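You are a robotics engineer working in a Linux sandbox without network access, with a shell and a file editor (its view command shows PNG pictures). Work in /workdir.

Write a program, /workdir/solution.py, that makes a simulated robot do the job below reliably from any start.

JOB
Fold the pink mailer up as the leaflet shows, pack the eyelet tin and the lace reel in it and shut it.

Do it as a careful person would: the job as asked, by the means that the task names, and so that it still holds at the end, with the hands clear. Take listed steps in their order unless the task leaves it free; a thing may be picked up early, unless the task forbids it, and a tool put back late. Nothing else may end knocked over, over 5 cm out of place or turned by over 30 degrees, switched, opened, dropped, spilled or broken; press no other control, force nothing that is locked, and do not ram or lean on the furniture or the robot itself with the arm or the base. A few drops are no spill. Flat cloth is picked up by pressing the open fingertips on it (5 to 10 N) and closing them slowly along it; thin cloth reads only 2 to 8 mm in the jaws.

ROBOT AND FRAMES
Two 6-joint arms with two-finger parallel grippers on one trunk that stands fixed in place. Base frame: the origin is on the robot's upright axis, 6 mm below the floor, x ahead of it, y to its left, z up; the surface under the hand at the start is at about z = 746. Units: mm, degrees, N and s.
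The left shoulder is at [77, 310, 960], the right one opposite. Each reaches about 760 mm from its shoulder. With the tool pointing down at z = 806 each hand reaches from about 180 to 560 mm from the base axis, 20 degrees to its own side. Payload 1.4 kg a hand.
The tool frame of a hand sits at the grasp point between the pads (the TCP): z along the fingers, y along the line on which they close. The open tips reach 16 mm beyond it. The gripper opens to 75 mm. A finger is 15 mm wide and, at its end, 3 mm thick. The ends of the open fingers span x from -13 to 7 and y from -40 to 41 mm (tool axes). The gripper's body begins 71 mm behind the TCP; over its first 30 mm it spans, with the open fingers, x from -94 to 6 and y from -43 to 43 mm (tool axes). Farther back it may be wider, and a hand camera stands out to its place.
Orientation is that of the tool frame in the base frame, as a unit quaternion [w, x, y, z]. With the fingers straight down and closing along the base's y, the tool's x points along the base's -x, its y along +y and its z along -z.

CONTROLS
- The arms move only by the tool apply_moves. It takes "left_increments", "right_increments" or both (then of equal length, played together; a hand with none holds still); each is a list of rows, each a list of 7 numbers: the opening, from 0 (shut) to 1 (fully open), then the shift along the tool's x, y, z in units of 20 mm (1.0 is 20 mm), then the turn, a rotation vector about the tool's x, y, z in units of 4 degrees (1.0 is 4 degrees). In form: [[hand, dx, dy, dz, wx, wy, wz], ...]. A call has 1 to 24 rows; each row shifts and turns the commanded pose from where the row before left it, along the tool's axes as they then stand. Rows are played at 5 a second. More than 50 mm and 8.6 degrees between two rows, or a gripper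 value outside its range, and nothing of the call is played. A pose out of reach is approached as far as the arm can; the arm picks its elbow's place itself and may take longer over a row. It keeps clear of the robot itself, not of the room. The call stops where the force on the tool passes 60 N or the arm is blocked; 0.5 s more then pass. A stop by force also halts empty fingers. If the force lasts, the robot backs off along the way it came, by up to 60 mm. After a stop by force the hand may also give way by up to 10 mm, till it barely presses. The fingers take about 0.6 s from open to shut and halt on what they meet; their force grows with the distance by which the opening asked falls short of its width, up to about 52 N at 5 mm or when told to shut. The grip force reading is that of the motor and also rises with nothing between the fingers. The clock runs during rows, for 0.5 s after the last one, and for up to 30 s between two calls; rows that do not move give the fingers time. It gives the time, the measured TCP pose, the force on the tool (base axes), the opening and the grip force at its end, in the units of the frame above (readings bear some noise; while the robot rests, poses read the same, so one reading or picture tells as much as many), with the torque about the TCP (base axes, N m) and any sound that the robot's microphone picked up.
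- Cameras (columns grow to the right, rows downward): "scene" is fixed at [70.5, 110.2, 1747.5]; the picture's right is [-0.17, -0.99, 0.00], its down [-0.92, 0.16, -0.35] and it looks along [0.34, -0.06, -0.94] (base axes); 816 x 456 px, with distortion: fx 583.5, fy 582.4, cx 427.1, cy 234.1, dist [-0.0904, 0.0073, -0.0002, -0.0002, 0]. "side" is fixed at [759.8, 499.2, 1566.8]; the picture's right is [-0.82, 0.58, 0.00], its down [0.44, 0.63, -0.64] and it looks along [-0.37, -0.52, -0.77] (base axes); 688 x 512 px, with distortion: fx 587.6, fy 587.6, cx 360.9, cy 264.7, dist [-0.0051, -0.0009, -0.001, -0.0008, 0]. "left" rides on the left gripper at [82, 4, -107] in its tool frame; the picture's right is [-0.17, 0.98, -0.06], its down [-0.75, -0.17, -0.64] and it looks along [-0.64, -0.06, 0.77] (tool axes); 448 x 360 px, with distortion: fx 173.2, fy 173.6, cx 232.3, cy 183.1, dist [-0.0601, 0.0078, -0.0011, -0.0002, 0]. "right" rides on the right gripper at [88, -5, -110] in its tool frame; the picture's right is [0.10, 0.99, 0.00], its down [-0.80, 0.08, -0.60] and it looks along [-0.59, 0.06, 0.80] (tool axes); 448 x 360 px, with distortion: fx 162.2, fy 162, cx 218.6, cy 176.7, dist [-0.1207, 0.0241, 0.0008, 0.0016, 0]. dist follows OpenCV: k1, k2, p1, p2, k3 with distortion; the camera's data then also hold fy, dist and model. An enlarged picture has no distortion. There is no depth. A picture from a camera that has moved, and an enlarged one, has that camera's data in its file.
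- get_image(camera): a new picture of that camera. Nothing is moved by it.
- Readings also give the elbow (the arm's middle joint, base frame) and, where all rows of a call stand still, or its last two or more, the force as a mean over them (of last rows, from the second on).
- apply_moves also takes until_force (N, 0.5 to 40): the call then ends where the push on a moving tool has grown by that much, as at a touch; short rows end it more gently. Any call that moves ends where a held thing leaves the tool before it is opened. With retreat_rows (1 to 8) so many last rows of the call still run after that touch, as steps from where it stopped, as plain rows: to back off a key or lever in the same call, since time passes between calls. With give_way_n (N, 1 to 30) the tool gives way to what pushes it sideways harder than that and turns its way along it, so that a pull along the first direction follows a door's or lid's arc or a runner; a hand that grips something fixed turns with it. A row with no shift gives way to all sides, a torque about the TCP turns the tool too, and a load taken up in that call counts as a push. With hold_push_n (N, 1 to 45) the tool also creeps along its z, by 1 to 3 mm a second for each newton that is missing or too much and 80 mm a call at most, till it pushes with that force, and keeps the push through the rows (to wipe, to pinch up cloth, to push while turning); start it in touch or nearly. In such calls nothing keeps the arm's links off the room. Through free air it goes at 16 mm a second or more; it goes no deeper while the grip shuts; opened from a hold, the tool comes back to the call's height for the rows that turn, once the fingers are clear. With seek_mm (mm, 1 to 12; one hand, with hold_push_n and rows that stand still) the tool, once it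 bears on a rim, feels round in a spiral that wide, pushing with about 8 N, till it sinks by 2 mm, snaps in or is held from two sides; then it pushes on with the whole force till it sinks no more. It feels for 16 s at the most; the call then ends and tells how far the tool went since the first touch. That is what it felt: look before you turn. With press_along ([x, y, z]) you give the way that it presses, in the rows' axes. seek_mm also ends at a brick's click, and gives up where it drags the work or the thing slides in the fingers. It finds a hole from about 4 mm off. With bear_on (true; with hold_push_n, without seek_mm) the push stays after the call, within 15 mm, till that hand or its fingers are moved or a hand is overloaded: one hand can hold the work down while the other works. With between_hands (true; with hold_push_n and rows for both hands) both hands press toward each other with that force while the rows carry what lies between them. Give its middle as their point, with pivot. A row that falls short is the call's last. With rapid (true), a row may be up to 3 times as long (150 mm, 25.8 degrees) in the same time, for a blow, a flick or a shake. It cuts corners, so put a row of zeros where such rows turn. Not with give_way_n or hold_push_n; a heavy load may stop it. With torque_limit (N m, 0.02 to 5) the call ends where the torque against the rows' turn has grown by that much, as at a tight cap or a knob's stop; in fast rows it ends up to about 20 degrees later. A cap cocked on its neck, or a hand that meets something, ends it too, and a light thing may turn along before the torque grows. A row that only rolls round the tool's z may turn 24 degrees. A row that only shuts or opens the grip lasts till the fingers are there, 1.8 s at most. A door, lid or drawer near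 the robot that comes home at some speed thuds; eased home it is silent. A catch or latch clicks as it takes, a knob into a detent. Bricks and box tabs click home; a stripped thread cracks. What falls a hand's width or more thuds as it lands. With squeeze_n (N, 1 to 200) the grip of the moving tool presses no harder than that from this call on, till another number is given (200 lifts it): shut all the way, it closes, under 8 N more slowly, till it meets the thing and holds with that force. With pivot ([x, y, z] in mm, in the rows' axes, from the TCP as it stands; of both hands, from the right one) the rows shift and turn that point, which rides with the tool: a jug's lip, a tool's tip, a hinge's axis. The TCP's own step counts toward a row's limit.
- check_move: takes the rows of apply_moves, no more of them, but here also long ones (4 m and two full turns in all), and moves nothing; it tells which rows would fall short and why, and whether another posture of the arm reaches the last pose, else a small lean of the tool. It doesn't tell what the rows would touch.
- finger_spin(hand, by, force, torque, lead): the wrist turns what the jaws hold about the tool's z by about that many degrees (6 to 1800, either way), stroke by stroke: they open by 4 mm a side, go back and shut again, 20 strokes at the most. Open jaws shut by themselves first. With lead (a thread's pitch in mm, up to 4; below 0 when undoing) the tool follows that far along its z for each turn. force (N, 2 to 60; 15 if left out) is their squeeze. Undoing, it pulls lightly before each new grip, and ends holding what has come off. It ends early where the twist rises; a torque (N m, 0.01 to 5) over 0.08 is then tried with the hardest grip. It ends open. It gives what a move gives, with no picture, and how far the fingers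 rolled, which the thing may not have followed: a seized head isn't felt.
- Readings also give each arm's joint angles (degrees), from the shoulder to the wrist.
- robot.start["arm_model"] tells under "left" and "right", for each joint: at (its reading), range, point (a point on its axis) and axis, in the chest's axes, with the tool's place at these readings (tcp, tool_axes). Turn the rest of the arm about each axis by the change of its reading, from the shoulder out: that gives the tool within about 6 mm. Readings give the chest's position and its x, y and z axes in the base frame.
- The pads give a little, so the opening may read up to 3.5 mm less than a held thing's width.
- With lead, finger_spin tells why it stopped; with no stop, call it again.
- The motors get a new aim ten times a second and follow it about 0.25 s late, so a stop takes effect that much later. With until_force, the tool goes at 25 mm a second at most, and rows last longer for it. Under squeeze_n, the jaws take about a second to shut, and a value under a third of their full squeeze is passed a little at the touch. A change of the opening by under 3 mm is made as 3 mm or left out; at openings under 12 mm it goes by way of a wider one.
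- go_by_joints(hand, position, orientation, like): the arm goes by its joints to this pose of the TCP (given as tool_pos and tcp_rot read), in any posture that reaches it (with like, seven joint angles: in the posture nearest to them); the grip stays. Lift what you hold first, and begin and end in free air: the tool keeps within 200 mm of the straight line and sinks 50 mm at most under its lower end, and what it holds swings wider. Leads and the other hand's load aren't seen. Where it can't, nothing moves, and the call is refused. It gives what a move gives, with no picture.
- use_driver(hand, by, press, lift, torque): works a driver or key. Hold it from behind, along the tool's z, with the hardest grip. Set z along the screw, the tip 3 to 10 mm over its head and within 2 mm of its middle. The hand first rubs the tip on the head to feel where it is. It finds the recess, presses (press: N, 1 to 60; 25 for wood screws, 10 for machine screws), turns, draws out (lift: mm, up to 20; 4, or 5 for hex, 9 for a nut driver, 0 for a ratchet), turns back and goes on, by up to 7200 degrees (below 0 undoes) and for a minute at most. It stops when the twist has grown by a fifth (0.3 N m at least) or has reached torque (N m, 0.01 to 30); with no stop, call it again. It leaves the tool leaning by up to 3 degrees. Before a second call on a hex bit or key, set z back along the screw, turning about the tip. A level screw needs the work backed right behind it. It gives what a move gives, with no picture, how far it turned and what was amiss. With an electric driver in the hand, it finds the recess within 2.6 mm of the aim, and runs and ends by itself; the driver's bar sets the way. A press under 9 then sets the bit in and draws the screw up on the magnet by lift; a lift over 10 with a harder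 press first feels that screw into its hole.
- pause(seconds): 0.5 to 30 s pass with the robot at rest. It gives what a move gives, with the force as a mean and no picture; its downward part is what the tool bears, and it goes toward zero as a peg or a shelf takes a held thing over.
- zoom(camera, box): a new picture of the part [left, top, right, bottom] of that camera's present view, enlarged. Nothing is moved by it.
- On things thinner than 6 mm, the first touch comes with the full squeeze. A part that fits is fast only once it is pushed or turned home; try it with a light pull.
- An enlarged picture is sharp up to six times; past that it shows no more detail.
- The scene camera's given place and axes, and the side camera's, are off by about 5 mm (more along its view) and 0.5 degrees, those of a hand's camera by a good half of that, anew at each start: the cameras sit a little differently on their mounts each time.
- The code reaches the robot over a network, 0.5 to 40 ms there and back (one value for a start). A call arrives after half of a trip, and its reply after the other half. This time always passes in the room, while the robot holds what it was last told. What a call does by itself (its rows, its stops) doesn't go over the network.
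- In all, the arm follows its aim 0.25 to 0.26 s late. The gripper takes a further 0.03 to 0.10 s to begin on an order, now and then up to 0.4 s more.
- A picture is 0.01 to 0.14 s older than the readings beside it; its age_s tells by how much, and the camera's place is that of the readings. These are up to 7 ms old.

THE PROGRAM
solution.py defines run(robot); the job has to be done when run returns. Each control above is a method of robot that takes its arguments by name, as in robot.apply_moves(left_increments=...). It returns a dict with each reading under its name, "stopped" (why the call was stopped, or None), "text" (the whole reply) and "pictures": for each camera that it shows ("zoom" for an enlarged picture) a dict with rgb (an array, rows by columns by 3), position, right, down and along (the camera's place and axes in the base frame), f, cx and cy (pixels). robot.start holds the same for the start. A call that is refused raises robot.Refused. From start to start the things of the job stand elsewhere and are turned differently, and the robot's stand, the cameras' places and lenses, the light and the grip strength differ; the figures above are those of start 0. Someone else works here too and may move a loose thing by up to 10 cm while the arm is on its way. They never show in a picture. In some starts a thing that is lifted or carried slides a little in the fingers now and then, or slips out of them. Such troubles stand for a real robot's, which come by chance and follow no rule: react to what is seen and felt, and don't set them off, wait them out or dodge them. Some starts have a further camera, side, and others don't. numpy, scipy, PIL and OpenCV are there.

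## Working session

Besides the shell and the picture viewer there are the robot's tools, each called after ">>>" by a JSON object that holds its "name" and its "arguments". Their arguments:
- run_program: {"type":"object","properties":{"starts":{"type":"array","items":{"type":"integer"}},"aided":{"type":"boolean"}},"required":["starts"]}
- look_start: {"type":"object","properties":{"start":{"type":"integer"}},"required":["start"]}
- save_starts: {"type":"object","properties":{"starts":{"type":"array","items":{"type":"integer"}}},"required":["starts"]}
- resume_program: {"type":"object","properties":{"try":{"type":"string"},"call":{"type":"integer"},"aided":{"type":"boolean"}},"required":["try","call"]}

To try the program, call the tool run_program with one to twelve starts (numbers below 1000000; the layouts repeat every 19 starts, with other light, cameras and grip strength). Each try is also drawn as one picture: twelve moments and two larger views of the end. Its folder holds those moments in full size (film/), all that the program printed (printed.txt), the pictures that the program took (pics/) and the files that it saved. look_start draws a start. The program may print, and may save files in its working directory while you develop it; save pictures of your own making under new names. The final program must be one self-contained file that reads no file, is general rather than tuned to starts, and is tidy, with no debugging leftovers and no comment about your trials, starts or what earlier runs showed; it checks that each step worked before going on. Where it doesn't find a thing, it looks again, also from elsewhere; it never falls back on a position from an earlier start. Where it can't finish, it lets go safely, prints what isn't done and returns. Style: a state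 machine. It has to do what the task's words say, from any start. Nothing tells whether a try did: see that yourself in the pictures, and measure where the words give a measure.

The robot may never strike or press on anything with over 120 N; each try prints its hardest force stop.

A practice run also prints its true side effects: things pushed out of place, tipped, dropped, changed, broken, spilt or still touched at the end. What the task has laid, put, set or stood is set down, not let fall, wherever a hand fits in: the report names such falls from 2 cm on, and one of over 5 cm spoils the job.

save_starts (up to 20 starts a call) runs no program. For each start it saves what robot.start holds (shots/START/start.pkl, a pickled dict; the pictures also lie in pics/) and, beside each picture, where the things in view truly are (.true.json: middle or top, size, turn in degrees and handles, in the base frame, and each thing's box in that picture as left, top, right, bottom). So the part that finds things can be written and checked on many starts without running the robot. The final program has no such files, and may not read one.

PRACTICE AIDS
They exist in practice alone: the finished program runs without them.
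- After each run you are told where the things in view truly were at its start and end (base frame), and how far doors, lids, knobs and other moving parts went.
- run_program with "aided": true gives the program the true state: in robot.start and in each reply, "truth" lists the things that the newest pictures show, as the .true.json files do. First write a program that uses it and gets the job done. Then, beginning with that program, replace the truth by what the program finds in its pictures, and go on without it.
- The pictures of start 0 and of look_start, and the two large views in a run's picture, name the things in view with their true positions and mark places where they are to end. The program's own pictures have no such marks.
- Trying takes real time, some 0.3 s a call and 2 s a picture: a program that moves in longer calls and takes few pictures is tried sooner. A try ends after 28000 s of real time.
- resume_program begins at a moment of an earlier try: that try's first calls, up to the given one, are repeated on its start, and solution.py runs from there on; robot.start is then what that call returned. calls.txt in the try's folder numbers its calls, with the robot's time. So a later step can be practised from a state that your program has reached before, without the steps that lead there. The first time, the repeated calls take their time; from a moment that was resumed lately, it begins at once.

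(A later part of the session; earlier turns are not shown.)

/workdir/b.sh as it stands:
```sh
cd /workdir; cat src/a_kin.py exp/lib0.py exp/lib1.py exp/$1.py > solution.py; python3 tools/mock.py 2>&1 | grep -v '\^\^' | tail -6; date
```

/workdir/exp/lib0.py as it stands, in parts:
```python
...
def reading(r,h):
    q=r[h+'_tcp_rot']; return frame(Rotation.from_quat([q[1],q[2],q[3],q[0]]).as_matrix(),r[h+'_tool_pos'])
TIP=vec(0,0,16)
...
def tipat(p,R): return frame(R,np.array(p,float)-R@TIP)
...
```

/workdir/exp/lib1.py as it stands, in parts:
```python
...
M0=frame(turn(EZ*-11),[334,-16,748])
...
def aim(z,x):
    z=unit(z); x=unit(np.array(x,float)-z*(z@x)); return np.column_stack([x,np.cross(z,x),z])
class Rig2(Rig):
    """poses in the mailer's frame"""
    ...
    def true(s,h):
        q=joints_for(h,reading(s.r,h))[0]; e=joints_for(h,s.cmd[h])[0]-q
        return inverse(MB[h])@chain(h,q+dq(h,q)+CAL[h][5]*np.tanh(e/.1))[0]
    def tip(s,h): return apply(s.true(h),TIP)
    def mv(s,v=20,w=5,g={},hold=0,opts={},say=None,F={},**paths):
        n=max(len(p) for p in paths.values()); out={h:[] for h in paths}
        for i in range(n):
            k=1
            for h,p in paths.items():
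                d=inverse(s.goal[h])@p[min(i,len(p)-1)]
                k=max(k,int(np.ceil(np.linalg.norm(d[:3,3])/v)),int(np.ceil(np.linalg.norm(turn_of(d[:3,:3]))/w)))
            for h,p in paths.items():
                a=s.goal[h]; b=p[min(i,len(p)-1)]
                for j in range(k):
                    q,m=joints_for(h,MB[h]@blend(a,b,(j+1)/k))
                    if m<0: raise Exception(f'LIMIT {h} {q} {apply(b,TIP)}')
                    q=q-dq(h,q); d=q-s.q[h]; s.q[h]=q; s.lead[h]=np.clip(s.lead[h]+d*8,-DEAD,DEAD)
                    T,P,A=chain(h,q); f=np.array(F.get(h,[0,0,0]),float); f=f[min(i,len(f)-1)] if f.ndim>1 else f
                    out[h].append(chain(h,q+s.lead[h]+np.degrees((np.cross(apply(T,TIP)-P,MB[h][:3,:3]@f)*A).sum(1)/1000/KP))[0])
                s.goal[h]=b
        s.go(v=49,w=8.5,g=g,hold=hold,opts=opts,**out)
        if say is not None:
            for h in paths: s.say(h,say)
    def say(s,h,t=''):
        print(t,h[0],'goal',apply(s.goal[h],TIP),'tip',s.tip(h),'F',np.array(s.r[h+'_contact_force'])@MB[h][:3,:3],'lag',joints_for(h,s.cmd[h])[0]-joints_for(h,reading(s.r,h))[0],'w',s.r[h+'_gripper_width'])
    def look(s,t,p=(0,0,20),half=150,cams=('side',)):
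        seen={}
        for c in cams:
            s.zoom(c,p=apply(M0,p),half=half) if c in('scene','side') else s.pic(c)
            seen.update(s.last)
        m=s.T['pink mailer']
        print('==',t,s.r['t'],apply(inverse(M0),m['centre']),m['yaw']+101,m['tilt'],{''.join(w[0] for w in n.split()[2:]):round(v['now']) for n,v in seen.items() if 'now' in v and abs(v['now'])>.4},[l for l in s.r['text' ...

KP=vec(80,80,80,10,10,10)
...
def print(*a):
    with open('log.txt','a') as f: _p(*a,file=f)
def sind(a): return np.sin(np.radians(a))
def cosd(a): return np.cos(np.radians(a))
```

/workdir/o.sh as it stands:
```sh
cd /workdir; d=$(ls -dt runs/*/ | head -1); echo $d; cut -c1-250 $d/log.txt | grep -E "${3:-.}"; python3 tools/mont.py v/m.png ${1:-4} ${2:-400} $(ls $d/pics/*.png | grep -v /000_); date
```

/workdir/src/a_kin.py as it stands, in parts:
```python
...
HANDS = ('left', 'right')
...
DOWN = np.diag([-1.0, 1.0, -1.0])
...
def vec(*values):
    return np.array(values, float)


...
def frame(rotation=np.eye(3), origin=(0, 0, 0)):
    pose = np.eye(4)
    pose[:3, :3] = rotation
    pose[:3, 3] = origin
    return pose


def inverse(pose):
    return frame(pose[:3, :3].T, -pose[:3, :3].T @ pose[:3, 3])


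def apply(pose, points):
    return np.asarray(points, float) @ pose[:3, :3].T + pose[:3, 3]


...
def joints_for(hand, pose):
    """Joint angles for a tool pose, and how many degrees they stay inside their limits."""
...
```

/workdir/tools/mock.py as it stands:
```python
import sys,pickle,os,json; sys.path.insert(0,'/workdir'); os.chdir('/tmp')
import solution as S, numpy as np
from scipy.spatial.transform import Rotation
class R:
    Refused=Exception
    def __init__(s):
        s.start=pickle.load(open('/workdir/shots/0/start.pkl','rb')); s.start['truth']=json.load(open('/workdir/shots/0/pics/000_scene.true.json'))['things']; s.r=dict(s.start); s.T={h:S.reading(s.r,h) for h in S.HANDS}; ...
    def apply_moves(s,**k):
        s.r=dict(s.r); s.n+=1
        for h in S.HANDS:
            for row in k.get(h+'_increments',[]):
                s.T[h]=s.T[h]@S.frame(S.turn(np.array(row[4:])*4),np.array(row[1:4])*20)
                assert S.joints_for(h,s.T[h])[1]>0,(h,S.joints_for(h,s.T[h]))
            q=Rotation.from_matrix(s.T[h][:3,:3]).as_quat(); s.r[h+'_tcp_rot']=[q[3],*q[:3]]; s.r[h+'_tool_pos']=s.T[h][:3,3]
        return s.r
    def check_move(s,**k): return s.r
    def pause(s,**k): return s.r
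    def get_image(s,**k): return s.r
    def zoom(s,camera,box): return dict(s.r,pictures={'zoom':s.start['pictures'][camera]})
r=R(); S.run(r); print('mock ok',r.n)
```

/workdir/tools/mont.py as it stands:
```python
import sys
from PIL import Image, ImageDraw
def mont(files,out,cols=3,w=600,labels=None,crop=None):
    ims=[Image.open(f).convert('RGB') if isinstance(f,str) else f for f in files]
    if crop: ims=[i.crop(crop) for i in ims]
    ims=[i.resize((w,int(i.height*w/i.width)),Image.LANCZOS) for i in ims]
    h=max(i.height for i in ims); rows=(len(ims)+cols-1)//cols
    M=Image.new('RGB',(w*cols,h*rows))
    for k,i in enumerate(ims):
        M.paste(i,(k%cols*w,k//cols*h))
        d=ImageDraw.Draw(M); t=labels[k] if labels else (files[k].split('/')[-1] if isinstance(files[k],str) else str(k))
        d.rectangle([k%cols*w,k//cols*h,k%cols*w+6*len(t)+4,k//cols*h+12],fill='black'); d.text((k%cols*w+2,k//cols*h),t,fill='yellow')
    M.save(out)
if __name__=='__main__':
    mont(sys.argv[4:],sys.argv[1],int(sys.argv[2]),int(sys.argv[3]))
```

>>> {"name": "run_program", "arguments": {"starts": [0], "aided": true}}

```text
start 0: the program ran to its end; ended at 50 s after 47 calls; force stops 0; side effects: mailer is still touched; picture: runs/008_start0/film.png
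truly, at the start (base frame, mm): pink mailer middle [334.0, -16.0, 748.0], turned -101.0 degrees; eyelet tin middle [511.0, 215.0, 754.0], turned -42.0 degrees; pink mailer inside top [338.0, -17.0, 749.0], turned -101.0 degrees; lace reel middle [435.0, -224.0, 755.0], turned 5.0 degrees; spacer strip middle [227.0, 436.0, 759.0], turned 12.0 degrees; board rest middle [239.0, 494.0, 752.0], turned -6.0 degrees; spacer strip middle [240.0, 534.0, 759.0], turned -12.0 degrees; spacer strip middle [237.0, 389.0, 759.0], turned 12.0 degrees; pink mailer right inner wall middle [301.0, -189.0, 748.0], turned to -0.0 degrees (shut 90.0, open 0.0); pink mailer right wall top middle [307.0, -157.0, 748.0], turned to -0.0 degrees (shut 90.0, open 0.0); spacer strip middle [178.0, 485.0, 755.0], turned -26.0 degrees; pink mailer right back ear middle [393.0, -126.0, 748.0], turned to 0.0 degrees (shut 90.0, open 0.0); pink mailer right outer wall middle [314.0, -124.0, 748.0], turned to -0.0 degrees (shut 90.0, open 0.0); book back board middle [359.0, 513.0, 769.0], turned -78.0 degrees; spacer strip middle [197.0, 577.0, 756.0], turned 12.0 degrees; pink mailer right lid wing middle [472.0, -134.0, 748.0], turned to 0.0 degrees (shut 90.0, open 0.0)
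truly, at the end (base frame, mm): pink mailer middle [336.0, -18.0, 748.0], turned -101.0 degrees; eyelet tin middle [511.0, 215.0, 754.0], turned -42.0 degrees; pink mailer inside top [339.0, -19.0, 749.0], turned -101.0 degrees; lace reel middle [435.0, -224.0, 755.0], turned 5.0 degrees; pink mailer front wall middle [258.0, -3.0, 748.0], turned to 0.0 degrees (shut 90.0, open 0.0); pink mailer back wall middle [414.0, -33.0, 748.0], turned to 0.0 degrees (shut 90.0, open 0.0); pink mailer right inner wall middle [302.0, -191.0, 748.0], turned to 0.0 degrees (shut 90.0, open 0.0); pink mailer left outer wall middle [356.0, 89.0, 748.0], turned to 0.0 degrees (shut 90.0, open 0.0); pink mailer left front ear middle [277.0, 91.0, 748.0], turned to 0.0 degrees (shut 90.0, open 0.0); pink mailer right outer wall middle [315.0, -125.0, 748.0], turned to 0.0 degrees (shut 90.0, open 0.0); pink mailer left back ear middle [430.0, 62.0, 748.0], turned to 0.0 degrees (shut 90.0, open 0.0); pink mailer right wall top middle [309.0, -158.0, 748.0], turned to -0.0 degrees (shut 90.0, open 0.0); pink mailer right front ear middle [241.0, -98.0, 748.0], turned to 0.0 degrees (shut 90.0, open 0.0); pink mailer left wall top middle [362.0, 122.0, 748.0], turned to -0.0 degrees (shut 90.0, open 0.0); pink mailer right back ear middle [394.0, -127.0, 748.0], turned to 0.0 degrees (shut 90.0, open 0.0); pink mailer lid middle [490.0, -48.0, 748.0], turned to -0.0 degrees (shut 90.0, open 0.0)
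truly, parts that move: pink mailer right inner wall turns from 90 (shut) to 0 (open) degrees: -0 at the start, -0 to -0 on the way, 0 at the end; pink mailer right wall top turns from 90 (shut) to 0 (open) degrees: -0 at the start, -0 to -0 on the way, -0 at the end; pink mailer right back ear turns from 90 (shut) to 0 (open) degrees: 0 at the start, 0 to 0 on the way, 0 at the end; pink mailer right outer wall turns from 90 (shut) to 0 (open) degrees: -0 at the start, -0 to -0 on the way, 0 at the end; pink mailer right lid wing turns from 90 (shut) to 0 (open) degrees: 0 at the start, 0 to 0 on the way, 0 at the end; pink mailer back wall turns from 90 (shut) to 0 (open) degrees: -0 at the start, -0 to -0 on the way, 0 at the end; pink mailer front wall turns from 90 (shut) to 0 (open) degrees: 0 at the start, 0 to 0 on the way, 0 at the end; pink mailer right front ear turns from 90 (shut) to 0 (open) degrees: -0 at the start, -0 to -0 on the way, 0 at the end
```

```bash
sh /workdir/o.sh 5 380
```

```text
runs/008_start0/
right [100. -50. 770.] right hand would fall short: row 2 (row 2: the arm would meet the robot's body; short by 70.0 mm and 0.0 degrees; no clear posture reaches the last pose from here)
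right [100. -50. 850.] right hand would fall short: row 2 (row 2: the arm would meet the robot's body; short by 70.0 mm and 0.0 degrees; no clear posture reaches the last pose from here)
right [100. -50. 900.] every row is in reach
right [100. -50. 950.] every row is in reach
right [ 100.  -50. 1000.] right hand would fall short: row 1 (row 1: joint 4 at its end (1 is at the shoulder); short by 11.0 mm and 0.0 degrees; another posture of the arm reaches the last pose)
right [100. -50. 770.] right hand would fall short: row 2 (row 2: joint 6 at its end (1 is at the shoulder); short by 213.0 mm and 0.0 degrees; no clear posture reaches the last pose from here)
right [100. -50. 850.] right hand would fall short: row 2 (row 2: joint 6 at its end (1 is at the shoulder); short by 213.0 mm and 0.0 degrees; no clear posture reaches the last pose from here)
right [100. -50. 770.] right hand would fall short: row 2 (row 2: the arm would meet the robot's body; short by 99.0 mm and 0.0 degrees; no clear posture reaches the last pose from here)
right [100. -50. 850.] right hand would fall short: row 2 (row 2: the arm would meet the robot's body; short by 70.0 mm and 0.0 degrees; no clear posture reaches the last pose from here)
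right [350. 100. 850.] right hand would fall short: row 1 (row 1: the arm would meet the other arm; short by 150.0 mm and 0.0 degrees; no clear posture reaches the last pose from here)
right [350.  80. 850.] right hand would fall short: row 1 (row 1: the arm would meet the other arm; short by 92.0 mm and 0.0 degrees; no clear posture reaches the last pose from here; it does with the tool turned by [21.0, -20.0, -6.0] degrees about 
right [350.  80. 850.] every row is in reach
right [350.  80. 850.] every row is in reach
[348.0, 13.4, 852.3] [350.3, 50.2, 846.6]
press l goal [0. 0. 3.] tip [-1.1  0.1  2.8] F [1.  1.5 8.9] lag [ 0.2  2.5  1.2  1.8  3.7 -0.3] w 0.0
press l goal [0. 0. 3.] tip [-1.4  1.   1.6] F [ 1.9  1.2 14. ] lag [ 0.2  4.1  1.8  4.2  7.7 -0.6] w 0.0
down r goal [ -25. -215.   10.] tip [ -28.8 -211.9   10.3] F [-0.2 -0.9  1.5] lag [-0.3  0.8  0.4 -0.6 -0.3 -0.4] w 0.0
down r goal [ -25. -215.    2.] tip [ -29.  -212.     2.2] F [ 0.5 -1.8  1.1] lag [-0.4  0.8  0.5 -0.7 -0.4 -0.4] w 0.0
down r goal [ -25. -215.   -2.] tip [ -29.3 -211.8   -1.1] F [ 0.1 -1.5  5.6] lag [-0.4  1.   0.5 -0.8 -0.3 -0.4] w 0.0
down r goal [ -25. -215.   -4.] tip [ -29.4 -211.8   -1.2] F [-0.4 -1.   6.4] lag [-0.4  1.4  0.5 -1.3 -0.3 -0.4] w 0.0
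push r goal [ -25. -207.   -2.] tip [ -22.4 -207.9    0.7] F [-0.4 -2.5  0.8] lag [ 0.1 -0.1 -0.1 -0.6 -0.3 -0.1] w 0.0
push r goal [ -25. -207.   -2.] tip [ -22.3 -207.6    0.7] F [-0.5 -5.   0. ] lag [ 0.3 -0.2 -0.2 -1.4 -2.   0.3] w 0.0
== push 29.4 [ 2.3 -1.6  0. ] 0.0 0 {} 
lift r goal [ -25.  -206.8    4.8] tip [ -19.4 -202.1    6.5] F [-0.2 -1.6 -2.1] lag [ 0.1 -0.6 -0.4  0.2 -0.9  0.2] w 0.0
== lift 30.6 [ 2.3 -1.6  0. ] 0.0 0 {} 
lift r goal [ -25.  -206.3   11.5] tip [ -20.5 -200.1   13.6] F [ 1.2 -1.3 -0.7] lag [-0.  -0.4 -0.6  0.4 -0.7 -0.4] w 0.0
== lift 31.8 [ 2.3 -1.6  0. ] 0.0 0 {} 
lift r goal [ -25.  -205.    20.4] tip [ -20.  -200.1   22.8] F [ 1.2 -1.1 -2. ] lag [ 0.1 -0.3 -0.5  0.2 -0.7 -0.1] w 0.0
== lift 33.2 [ 2.3 -1.6  0. ] 0.0 0 {} 
lift r goal [ -25.  -199.2   42.1] tip [ -20.9 -193.1   44.3] F [ 1.9 -1.7 -3.5] lag [ 0.  -0.4 -0.4  0.3 -0.2  0.2] w 0.0
== lift 35.4 [ 2.3 -1.6  0. ] 0.0 0 {} 
lift r goal [ -25.  -189.7   62.5] tip [ -22.  -183.5   63.9] F [-0.8 -1.  -2.3] lag [ 0.  -0.6 -0.5  0.5  0.2  0.2] w 0.0
== lift 37.6 [ 2.3 -1.6  0. ] 0.0 0 {} 
== rel 38.9 [ 2.3 -1.6  0. ] 0.0 0 {} 
== rel 49.4 [ 2.3 -1.6  0. ] 0.0 0 {} 
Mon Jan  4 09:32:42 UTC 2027
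```

View /workdir/v/m.png

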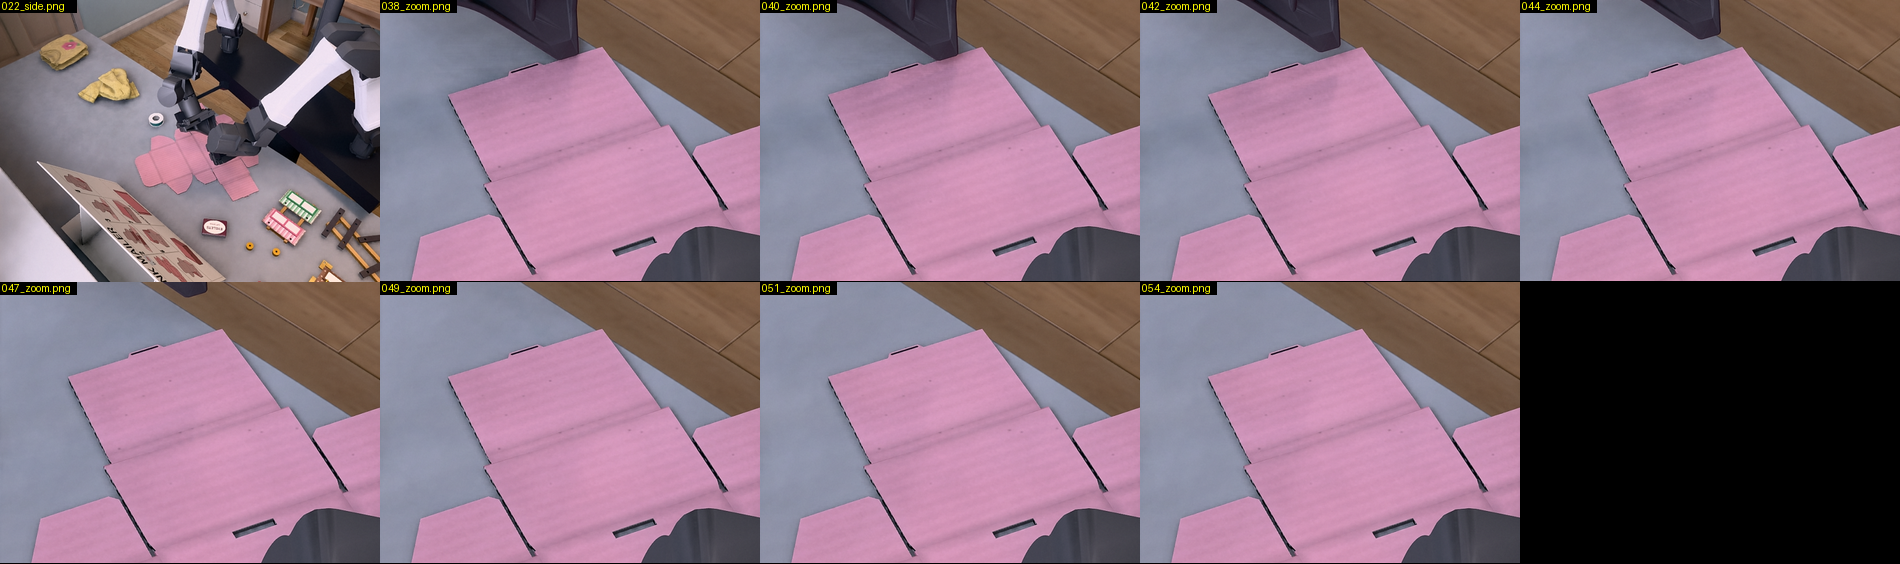

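```bash
cd /workdir && python3 - <<'E'
s=open('exp/lib1.py').read()
s=s.replace("def tip(s,h): return apply(s.true(h),TIP)","def tip(s,h): return apply(s.true(h),s.pt[h])\n    def at(s,h,p,R): return frame(R,np.array(p,float)-R@s.pt[h])")
s=s.replace("s.n=0","s.n=0; s.pt={h:TIP for h in HANDS}").replace("apply(T,TIP)-P","apply(T,s.pt[h])-P").replace("apply(s.goal[h],TIP)","apply(s.goal[h],s.pt[h])")
s=s.replace(",'lag',joints_for(h,s.cmd[h])[0]-joints_for(h,reading(s.r,h))[0]","")
open('exp/lib1.py','w').write(s)
E
cat > exp/e3.py <<'E'
def run(robot):
    G=Rig2(robot)
    RL=aim([0.1,-.3,-.8],[-.3,-1,0])
    G.mv(left=[tipat([0,0,100],RL)],right=[tipat([-25,-215,100],DOWN)],g=dict(left=0,right=0))
    G.mv(left=[tipat([0,0,10],RL)]); G.mv(left=[tipat([0,0,3],RL)],v=3)
    for f in (8,16): G.mv(left=[tipat([0,0,3],RL)],F=dict(left=[0,0,-f]))
    for tilt,op,f,top in ((10,0,3,10),(30,0,3,10),(50,1,2,20),(50,1,4,45)):
        R=aim([0,sind(tilt),-cosd(tilt)],[-1,0,0]); G.pt['right']=vec(0,-39.5 if op else -2,16); A=lambda *p:[G.at('right',p,R)]
        print('---',tilt,op,f)
        G.mv(right=A(25,-220,40),g=dict(right=op)); G.mv(right=A(25,-220,5)); G.mv(right=A(25,-220,-2),v=2,F=dict(right=[0,0,-1]),say='down')
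        G.mv(right=A(25,-206,-2),v=2,F=dict(right=[0,f,-2]),say='push')
        G.look('push',(0,-170,10),50)
        for a in [a for a in (2,5,10,20,30,45) if a<=top]:
            G.mv(right=A(25,-78-128*cosd(a),128*sind(a)-1.5),v=2,F=dict(right=[0,f*cosd(a),-f*sind(a)]))
            if a>=10: G.say('right'); G.look('lift',(0,-170,20),60)
        G.mv(right=A(25,-230,128*sind(a))); G.look('rel',(0,-170,10),60)
    G.r=robot.pause(seconds=10); G.look('rel',(0,-150,10),70)
E
sh b.sh e3
```

```text
mock ok 42
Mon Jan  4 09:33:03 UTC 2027
```

>>> {"name": "run_program", "arguments": {"starts": [0], "aided": true}}

```text
start 0: the program ran to its end; ended at 78 s after 60 calls; force stops 0; side effects: mailer is still touched; picture: runs/009_start0/film.png
truly, at the start (base frame, mm): pink mailer middle [334.0, -16.0, 748.0], turned -101.0 degrees; eyelet tin middle [511.0, 215.0, 754.0], turned -42.0 degrees; pink mailer inside top [338.0, -17.0, 749.0], turned -101.0 degrees; lace reel middle [435.0, -224.0, 755.0], turned 5.0 degrees; spacer strip middle [227.0, 436.0, 759.0], turned 12.0 degrees; board rest middle [239.0, 494.0, 752.0], turned -6.0 degrees; spacer strip middle [240.0, 534.0, 759.0], turned -12.0 degrees; spacer strip middle [237.0, 389.0, 759.0], turned 12.0 degrees; pink mailer right inner wall middle [301.0, -189.0, 748.0], turned to -0.0 degrees (shut 90.0, open 0.0); pink mailer right wall top middle [307.0, -157.0, 748.0], turned to -0.0 degrees (shut 90.0, open 0.0); spacer strip middle [178.0, 485.0, 755.0], turned -26.0 degrees; pink mailer right back ear middle [393.0, -126.0, 748.0], turned to 0.0 degrees (shut 90.0, open 0.0); pink mailer right outer wall middle [314.0, -124.0, 748.0], turned to -0.0 degrees (shut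 90.0, open 0.0); book back board middle [359.0, 513.0, 769.0], turned -78.0 degrees; spacer strip middle [197.0, 577.0, 756.0], turned 12.0 degrees; pink mailer right lid wing middle [472.0, -134.0, 748.0], turned to 0.0 degrees (shut 90.0, open 0.0)
truly, at the end (base frame, mm): pink mailer middle [336.0, -17.0, 748.0], turned -101.0 degrees; eyelet tin middle [511.0, 215.0, 754.0], turned -42.0 degrees; pink mailer inside top [340.0, -18.0, 749.0], turned -101.0 degrees; lace reel middle [435.0, -224.0, 755.0], turned 5.0 degrees; pink mailer front wall middle [258.0, -3.0, 748.0], turned to 0.0 degrees (shut 90.0, open 0.0); pink mailer back wall middle [414.0, -32.0, 748.0], turned to 0.0 degrees (shut 90.0, open 0.0); pink mailer left outer wall middle [356.0, 90.0, 748.0], turned to 0.0 degrees (shut 90.0, open 0.0); pink mailer right outer wall middle [315.0, -125.0, 748.0], turned to 0.1 degrees (shut 90.0, open 0.0); pink mailer left front ear middle [277.0, 92.0, 748.0], turned to 0.0 degrees (shut 90.0, open 0.0); pink mailer left back ear middle [430.0, 62.0, 748.0], turned to 0.0 degrees (shut 90.0, open 0.0); pink mailer right front ear middle [241.0, -97.0, 748.0], turned to 0.0 degrees (shut 90.0, open 0.0); pink mailer right back ear middle [394.0, -127.0, 748.0], turned to 0.0 degrees (shut 90.0, open 0.0); pink mailer left wall top middle [363.0, 123.0, 748.0], turned to -0.0 degrees (shut 90.0, open 0.0); pink mailer right inner wall middle [303.0, -190.0, 748.0], turned to 0.3 degrees (shut 90.0, open 0.0); pink mailer right wall top middle [309.0, -158.0, 748.0], turned to 0.3 degrees (shut 90.0, open 0.0); pink mailer lid middle [490.0, -47.0, 748.0], turned to -0.0 degrees (shut 90.0, open 0.0)
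truly, parts that move: pink mailer right inner wall turns from 90 (shut) to 0 (open) degrees: -0 at the start, -0.2 to 7 on the way, 0.3 at the end; pink mailer right wall top turns from 90 (shut) to 0 (open) degrees: -0 at the start, -0.5 to 7.9 on the way, 0.3 at the end; pink mailer right back ear turns from 90 (shut) to 0 (open) degrees: 0 at the start, 0 to 0 on the way, 0 at the end; pink mailer right outer wall turns from 90 (shut) to 0 (open) degrees: -0 at the start, -0 to 14.9 on the way, 0.1 at the end; pink mailer right lid wing turns from 90 (shut) to 0 (open) degrees: 0 at the start, 0 to 0 on the way, 0 at the end; pink mailer front wall turns from 90 (shut) to 0 (open) degrees: 0 at the start, 0 to 0 on the way, 0 at the end; pink mailer left outer wall turns from 90 (shut) to 0 (open) degrees: -0 at the start, -0 to -0 on the way, 0 at the end; pink mailer back wall turns from 90 (shut) to 0 (open) degrees: -0 at the start, -0 to -0 on the way, 0 at the end
```

```bash
sh /workdir/o.sh 6 300
```

```text
runs/009_start0/
--- 10 0 3
down r goal [  25. -220.   -2.] tip [  21.1 -218.9   -1.9] F [-0.5 -1.   5.7] w 0.0
push r goal [  25. -206.   -2.] tip [  26.3 -209.    -1.5] F [-2.  -5.5  5.5] w 0.0
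== push 16.1 [ 1.2 -0.8  0. ] 0.0 0 {} 
 r goal [  25.  -204.1   20.7] tip [  26.1 -207.4   19.2] F [-0.6 -3.2 -1.5] w 0.0
== lift 20.4 [ 1.2 -0.8  0. ] 0.0 0 {'riw': 4, 'rwt': 4, 'row': 5} 
== rel 21.4 [ 2.2 -0.6  0. ] 0.0 0 {'riw': 1, 'rwt': 0} 
--- 30 0 3
down r goal [  25. -220.   -2.] tip [  19.9 -219.6   -1.8] F [-1.8 -0.   4.6] w 0.0
push r goal [  25. -206.   -2.] tip [  19.1 -208.8   -1.3] F [ 0.8 -6.9  4.4] w 0.0
== push 27.1 [ 2.2 -0.6  0. ] 0.0 0 {'riw': 1, 'rwt': 0} 
 r goal [  25.  -204.1   20.7] tip [  27.4 -198.5   21.7] F [ 1.2 -1.  -2.5] w 0.0
== lift 31.4 [ 2.2 -0.6  0. ] 0.0 0 {'riw': 1, 'rwt': 1} 
== rel 32.4 [ 2.2 -0.6  0. ] 0.0 0 {'riw': 1, 'rwt': 1} 
--- 50 1 2
down r goal [  25. -220.   -2.] tip [  21.7 -219.3   -0.9] F [-1.3 -1.   5.7] w 74.9
push r goal [  25. -206.   -2.] tip [  24.3 -209.6   -1.1] F [ 2.8 -6.6  3.1] w 74.9
== push 38.2 [ 2.2 -0.6  0. ] 0.0 0 {'riw': 1, 'rwt': 1} 
 r goal [  25.  -204.1   20.7] tip [  26.3 -200.5   21.6] F [ 1.2 -1.6 -2.2] w 74.9
== lift 42.5 [ 2.2 -0.6  0. ] 0.0 0 {'riw': 4, 'rwt': 5, 'row': 8} 
 r goal [  25.  -198.3   42.3] tip [  26.2 -195.2   42.5] F [ 0.8 -1.6 -2.9] w 74.9
== lift 45.6 [ 2.2 -0.6  0. ] 0.0 0 {'riw': 7, 'rwt': 8, 'row': 15} 
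== rel 46.8 [ 2.2 -0.6  0. ] 0.0 0 {'rwt': 0, 'row': 0} 
--- 50 1 4
down r goal [  25. -220.   -2.] tip [  22.3 -219.3   -1. ] F [ 0.1 -1.4  5.4] w 74.9
push r goal [  25. -206.   -2.] tip [  21.4 -205.6    1.5] F [ 1.6 -8.8  1.9] w 74.9
== push 51.8 [ 2.2 -0.6  0. ] 0.0 0 {} 
 r goal [  25.  -204.1   20.7] tip [  25.  -194.6   25.7] F [-0.4 -0.1 -0.8] w 74.9
== lift 56.1 [ 2.2 -0.6  0. ] 0.0 0 {} 
 r goal [  25.  -198.3   42.3] tip [  24.9 -188.8   46.4] F [-0.  -1.1 -1.9] w 74.9
== lift 59.1 [ 2.2 -0.6  0. ] 0.0 0 {} 
 r goal [  25.  -188.9   62.5] tip [  24.5 -182.3   63.4] F [ 0.4 -1.5 -2.6] w 74.9
== lift 62.2 [ 2.2 -0.6  0. ] 0.0 0 {} 
 r goal [  25.  -168.5   89. ] tip [  25.4 -166.1   87. ] F [ 2.2 -0.6 -2.4] w 74.9
== lift 66.2 [ 2.2 -0.6  0. ] 0.0 0 {} 
== rel 67.6 [ 2.2 -0.6  0. ] 0.0 0 {} 
== rel 78.2 [ 2.2 -0.6  0. ] 0.0 0 {} 
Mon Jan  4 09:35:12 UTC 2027
```

View /workdir/v/m.png

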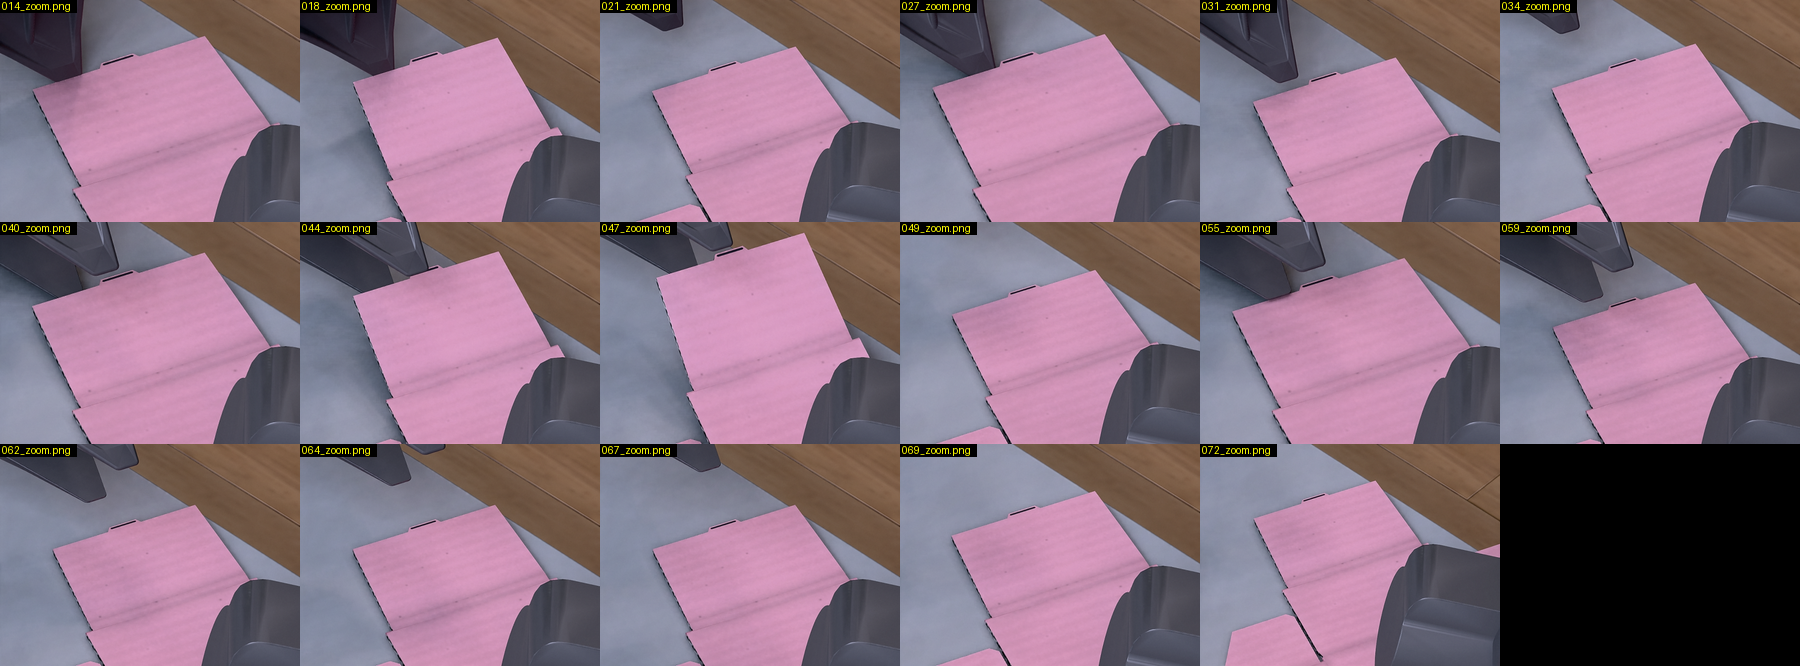

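```bash
cd /workdir
cat > exp/e4.py <<'E'
def run(robot):
    G=Rig2(robot)
    RL=aim([0.3,-.5,-.8],[-1,-.5,0])
    G.mv(left=[tipat([20,10,100],RL)],right=[tipat([25,-215,100],DOWN)],g=dict(left=0,right=0))
    G.mv(left=[tipat([20,10,10],RL)]); G.mv(left=[tipat([20,10,3],RL)],v=3)
    for f in (8,16): G.mv(left=[tipat([20,10,3],RL)],F=dict(left=[0,0,-f]))
    tilt=45; f=1.5
    R=aim([0,sind(tilt),-cosd(tilt)],[-1,0,0]); G.pt['right']=vec(0,-38.5,16); A=lambda *p:[G.at('right',p,R)]
    x=76; L=lambda t:G.look(t,(70,-90,10),60,('right',))
    G.mv(right=A(x,-135,40),g=dict(right=1)); G.mv(right=A(x,-135,5)); G.mv(right=A(x,-135,-1),v=2,F=dict(right=[0,0,-1]))
    G.mv(right=A(x,-122,-1),v=2,F=dict(right=[0,2,-2]),say='push')
    for a in (3,6,10,20,30,40,50,60,70):
        G.mv(right=A(x,-76-46*cosd(a),46*sind(a)-.5),v=2,F=dict(right=[0,f*cosd(a),-f*sind(a)]))
        if a in(30,50,70): L('lift')
    G.mv(right=A(x,-105,60)); L('rel'); G.r=robot.pause(seconds=10); L('rel')
    G.mv(right=A(x,-140,40)); G.mv(right=A(x,-140,4)); G.mv(right=A(x,-108,4),v=4)
    for top in (90,120,150):
        G.mv(right=[A(x,-76-32*cosd(a)-3*sind(a),32*sind(a)-3*cosd(a))[0] for a in range(20,top+1,10)],v=5,say='fold'); L('fold')
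        G.mv(right=[A(x,-76-32*cosd(a)-3*sind(a),32*sind(a)-3*cosd(a))[0] for a in range(top,19,-20)],v=15); L('rel')
        G.r=robot.pause(seconds=15); L('rel')
E
sh b.sh e4
```

```text
mock ok 30
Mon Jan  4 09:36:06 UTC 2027
```

>>> {"name": "run_program", "arguments": {"starts": [0], "aided": true}}

```text
start 0: the program ran to its end; ended at 112 s after 48 calls; force stops 0; side effects: mailer is still touched; picture: runs/010_start0/film.png
truly, at the start (base frame, mm): pink mailer middle [334.0, -16.0, 748.0], turned -101.0 degrees; eyelet tin middle [511.0, 215.0, 754.0], turned -42.0 degrees; pink mailer inside top [338.0, -17.0, 749.0], turned -101.0 degrees; lace reel middle [435.0, -224.0, 755.0], turned 5.0 degrees; spacer strip middle [227.0, 436.0, 759.0], turned 12.0 degrees; board rest middle [239.0, 494.0, 752.0], turned -6.0 degrees; spacer strip middle [240.0, 534.0, 759.0], turned -12.0 degrees; spacer strip middle [237.0, 389.0, 759.0], turned 12.0 degrees; pink mailer right inner wall middle [301.0, -189.0, 748.0], turned to -0.0 degrees (shut 90.0, open 0.0); pink mailer right wall top middle [307.0, -157.0, 748.0], turned to -0.0 degrees (shut 90.0, open 0.0); spacer strip middle [178.0, 485.0, 755.0], turned -26.0 degrees; pink mailer right back ear middle [393.0, -126.0, 748.0], turned to 0.0 degrees (shut 90.0, open 0.0); pink mailer right outer wall middle [314.0, -124.0, 748.0], turned to -0.0 degrees (shut 90.0, open 0.0); book back board middle [359.0, 513.0, 769.0], turned -78.0 degrees; spacer strip middle [197.0, 577.0, 756.0], turned 12.0 degrees; pink mailer right lid wing middle [472.0, -134.0, 748.0], turned to 0.0 degrees (shut 90.0, open 0.0)
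truly, at the end (base frame, mm): pink mailer middle [336.0, -18.0, 748.0], turned -101.0 degrees; eyelet tin middle [511.0, 215.0, 754.0], turned -42.0 degrees; pink mailer inside top [340.0, -19.0, 749.0], turned -101.0 degrees; lace reel middle [435.0, -224.0, 755.0], turned 5.0 degrees; pink mailer right back ear middle [394.0, -127.0, 748.0], turned to 0.0 degrees (shut 90.0, open 0.0); pink mailer back wall middle [414.0, -33.0, 748.0], turned to 0.0 degrees (shut 90.0, open 0.0); pink mailer left outer wall middle [356.0, 89.0, 748.0], turned to 0.0 degrees (shut 90.0, open 0.0); pink mailer right outer wall middle [315.0, -125.0, 748.0], turned to 0.0 degrees (shut 90.0, open 0.0); pink mailer front wall middle [258.0, -3.0, 748.0], turned to 0.0 degrees (shut 90.0, open 0.0); pink mailer right lid wing middle [473.0, -135.0, 748.0], turned to 0.0 degrees (shut 90.0, open 0.0); pink mailer left back ear middle [431.0, 62.0, 748.0], turned to 0.0 degrees (shut 90.0, open 0.0); pink mailer right wall top middle [309.0, -158.0, 748.0], turned to -0.0 degrees (shut 90.0, open 0.0); pink mailer left front ear middle [277.0, 91.0, 748.0], turned to 0.0 degrees (shut 90.0, open 0.0); pink mailer left wall top middle [363.0, 122.0, 748.0], turned to -0.0 degrees (shut 90.0, open 0.0); pink mailer right inner wall middle [303.0, -190.0, 748.0], turned to -0.0 degrees (shut 90.0, open 0.0); pink mailer lid middle [490.0, -48.0, 748.0], turned to -0.0 degrees (shut 90.0, open 0.0)
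truly, parts that move: pink mailer right inner wall turns from 90 (shut) to 0 (open) degrees: -0 at the start, -0 to -0 on the way, -0 at the end; pink mailer right wall top turns from 90 (shut) to 0 (open) degrees: -0 at the start, -0 to -0 on the way, -0 at the end; pink mailer right back ear turns from 90 (shut) to 0 (open) degrees: 0 at the start, 0 to 0 on the way, 0 at the end; pink mailer right outer wall turns from 90 (shut) to 0 (open) degrees: -0 at the start, -0 to -0 on the way, 0 at the end; pink mailer right lid wing turns from 90 (shut) to 0 (open) degrees: 0 at the start, 0 to 0 on the way, 0 at the end; pink mailer left outer wall turns from 90 (shut) to 0 (open) degrees: -0 at the start, -0 to -0 on the way, 0 at the end; pink mailer back wall turns from 90 (shut) to 0 (open) degrees: -0 at the start, -0 to -0 on the way, 0 at the end; pink mailer left back ear turns from 90 (shut) to 0 (open) degrees: 0 at the start, 0 to 0 on the way, 0 at the end
```

```bash
sh /workdir/o.sh 5 330
```

```text
runs/010_start0/
push r goal [  76. -122.   -1.] tip [  77.3 -121.4   -0.2] F [-2.  -3.6  2.8] w 74.9
== lift 22.8 [ 2.3 -1.6  0. ] 0.0 0 {} 
== lift 25.9 [ 2.3 -1.6  0. ] 0.0 0 {} 
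== lift 29.1 [ 2.3 -1.6  0. ] 0.0 0 {} 
== rel 30.1 [ 2.3 -1.6  0. ] 0.0 0 {} 
== rel 40.7 [ 2.3 -1.6  0. ] 0.0 0 {} 
fold r goal [ 76. -79.  32.] tip [ 76.2 -78.6  30.2] F [-1.2 -1.2  0.2] w 74.9
== fold 48.5 [ 2.3 -1.6  0. ] 0.0 0 {} 
== rel 49.9 [ 2.3 -1.6  0. ] 0.0 0 {} 
== rel 65.5 [ 2.3 -1.6  0. ] 0.0 0 {} 
fold r goal [ 76.  -62.6  29.2] tip [ 76.5 -61.4  29.5] F [-3.1 -2.5  2.6] w 74.9
== fold 70.5 [ 2.3 -1.6  0. ] 0.0 0 {} 
== rel 72.3 [ 2.3 -1.6  0. ] 0.0 0 {} 
== rel 87.9 [ 2.3 -1.6  0. ] 0.0 0 {} 
fold r goal [ 76.  -49.8  18.6] tip [ 76.6 -47.7  18.3] F [-1.  -1.2  1.7] w 74.9
== fold 94.5 [ 2.3 -1.6  0. ] 0.0 0 {} 
== rel 96.5 [ 2.3 -1.6  0. ] 0.0 0 {} 
== rel 112.1 [ 2.3 -1.6  0. ] 0.0 0 {} 
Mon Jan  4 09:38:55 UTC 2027
```

View /workdir/v/m.png

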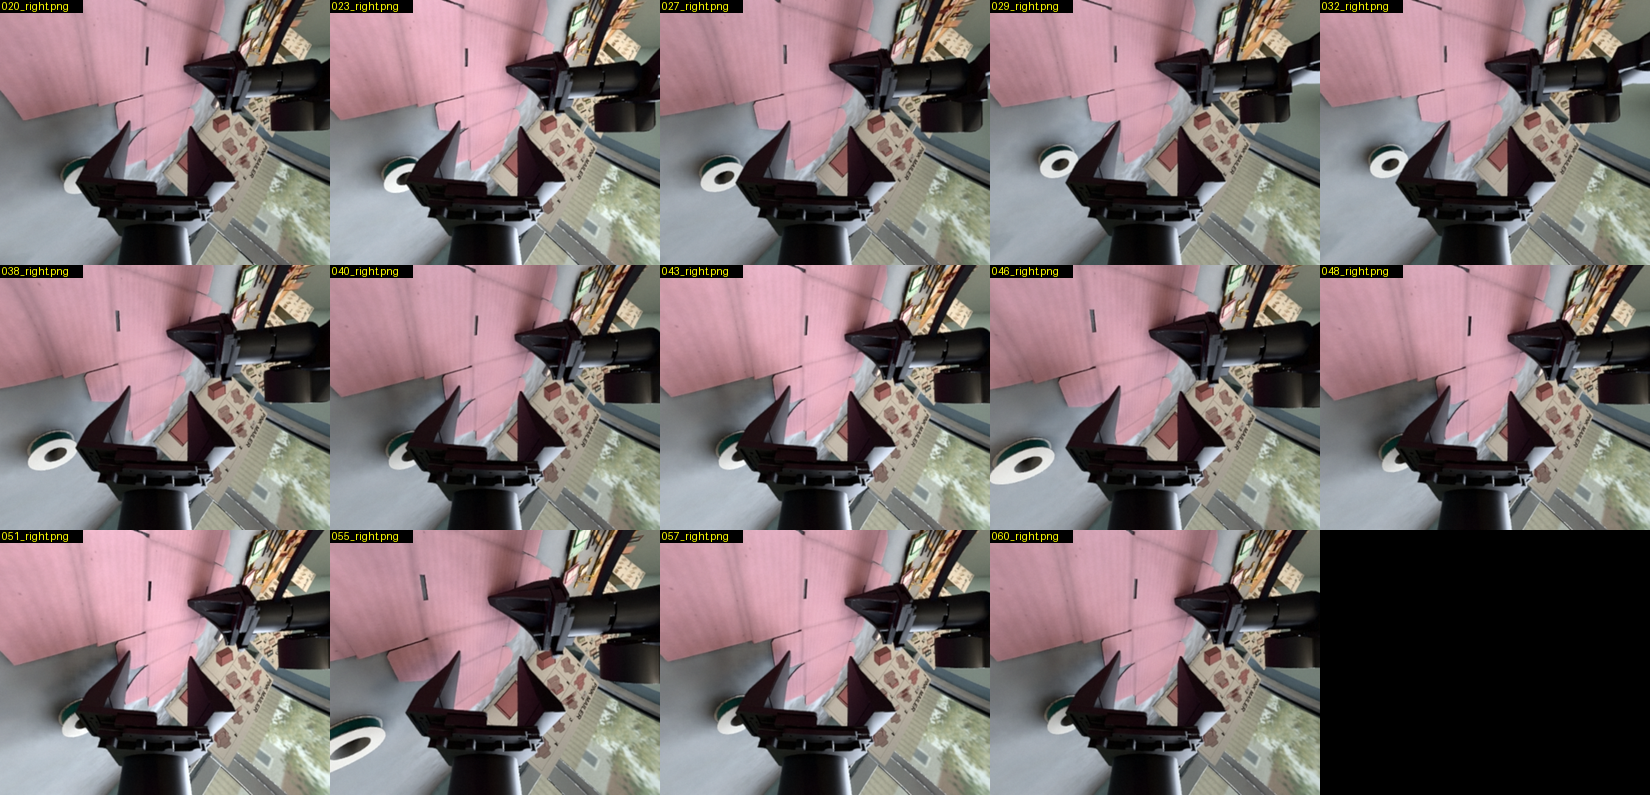

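```bash
cd /workdir && cat > exp/e4.py <<'E'
def run(robot):
    G=Rig2(robot)
    RL=aim([0.3,-.6,-.8],[-1,-.5,0])
    G.mv(left=[tipat([75,10,100],RL)],right=[tipat([25,-215,100],DOWN)],g=dict(left=0,right=0))
    G.mv(left=[tipat([75,10,10],RL)]); G.mv(left=[tipat([75,10,3],RL)],v=3)
    for f in (10,20): G.mv(left=[tipat([75,10,3],RL)],F=dict(left=[0,0,-f]))
    x=76; L=lambda t:G.look(t,(70,-90,10),60,('right',))
    L('start'); y0=apply(inverse(M0),G.T['pink mailer']['centre'])[1]
    def lift(tilt,f,top,op=1):
        nonlocal A
        print('--',tilt,f,op)
        R=aim([0,sind(tilt),-cosd(tilt)],[-1,0,0]); G.pt['right']=vec(0,-37.5 if op else 2,16); A=lambda x,y,z:[G.at('right',[x,y+y0,z],R)]
        G.mv(right=A(x,-130,40),g=dict(right=op)); G.mv(right=A(x,-130,5)); G.mv(right=A(x,-128,-1),v=2,F=dict(right=[0,0,-1]))
        G.mv(right=A(x,-120,-1)*2,v=2,F=dict(right=[[0,1,-1],[0,f,-2]]),say='push')
        an=[a for a in (3,6,10,15,20,30,40,50,60,70) if a<=top]
        G.mv(right=[A(x,-75-45*cosd(a),45*sind(a)-1)[0] for a in an],v=2,F=dict(right=[[0,f*cosd(a),-f*sind(a)] for a in an]),say='up'); L('lift')
        ok=G.T['pink mailer right back ear']['now']>5
        G.mv(right=A(x,-75-45*cosd(top),45*sind(top)-1)+A(x,-75-60*cosd(top),60*sind(top)))
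        return ok
    A=None
    good=[p for p in [(10,3),(10,6),(20,3),(20,6),(30,3),(30,6)] if lift(*p,15)]
    lift(0,4,15,0)
    if not good: return
    for top in (30,50,70): lift(*good[0],top); L('rel')
    G.mv(right=A(x,-140,60)); G.mv(right=A(x,-140,2)); G.mv(right=A(x,-118,2),v=4)
    for top in (90,120,150):
        G.mv(right=[A(x,-76-32*cosd(a)-3*sind(a),32*sind(a)-3*cosd(a))[0] for a in range(20,top+1,10)],v=5,say='fold'); L('fold')
        G.mv(right=[A(x,-76-32*cosd(a)-3*sind(a),32*sind(a)-3*cosd(a))[0] for a in range(top,59,-20)]+A(x,-125,15),v=15); L('rel')
        G.r=robot.pause(seconds=10); L('rel')
E
sh b.sh e4
```

```text
mock ok 48
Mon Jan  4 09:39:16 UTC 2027
```

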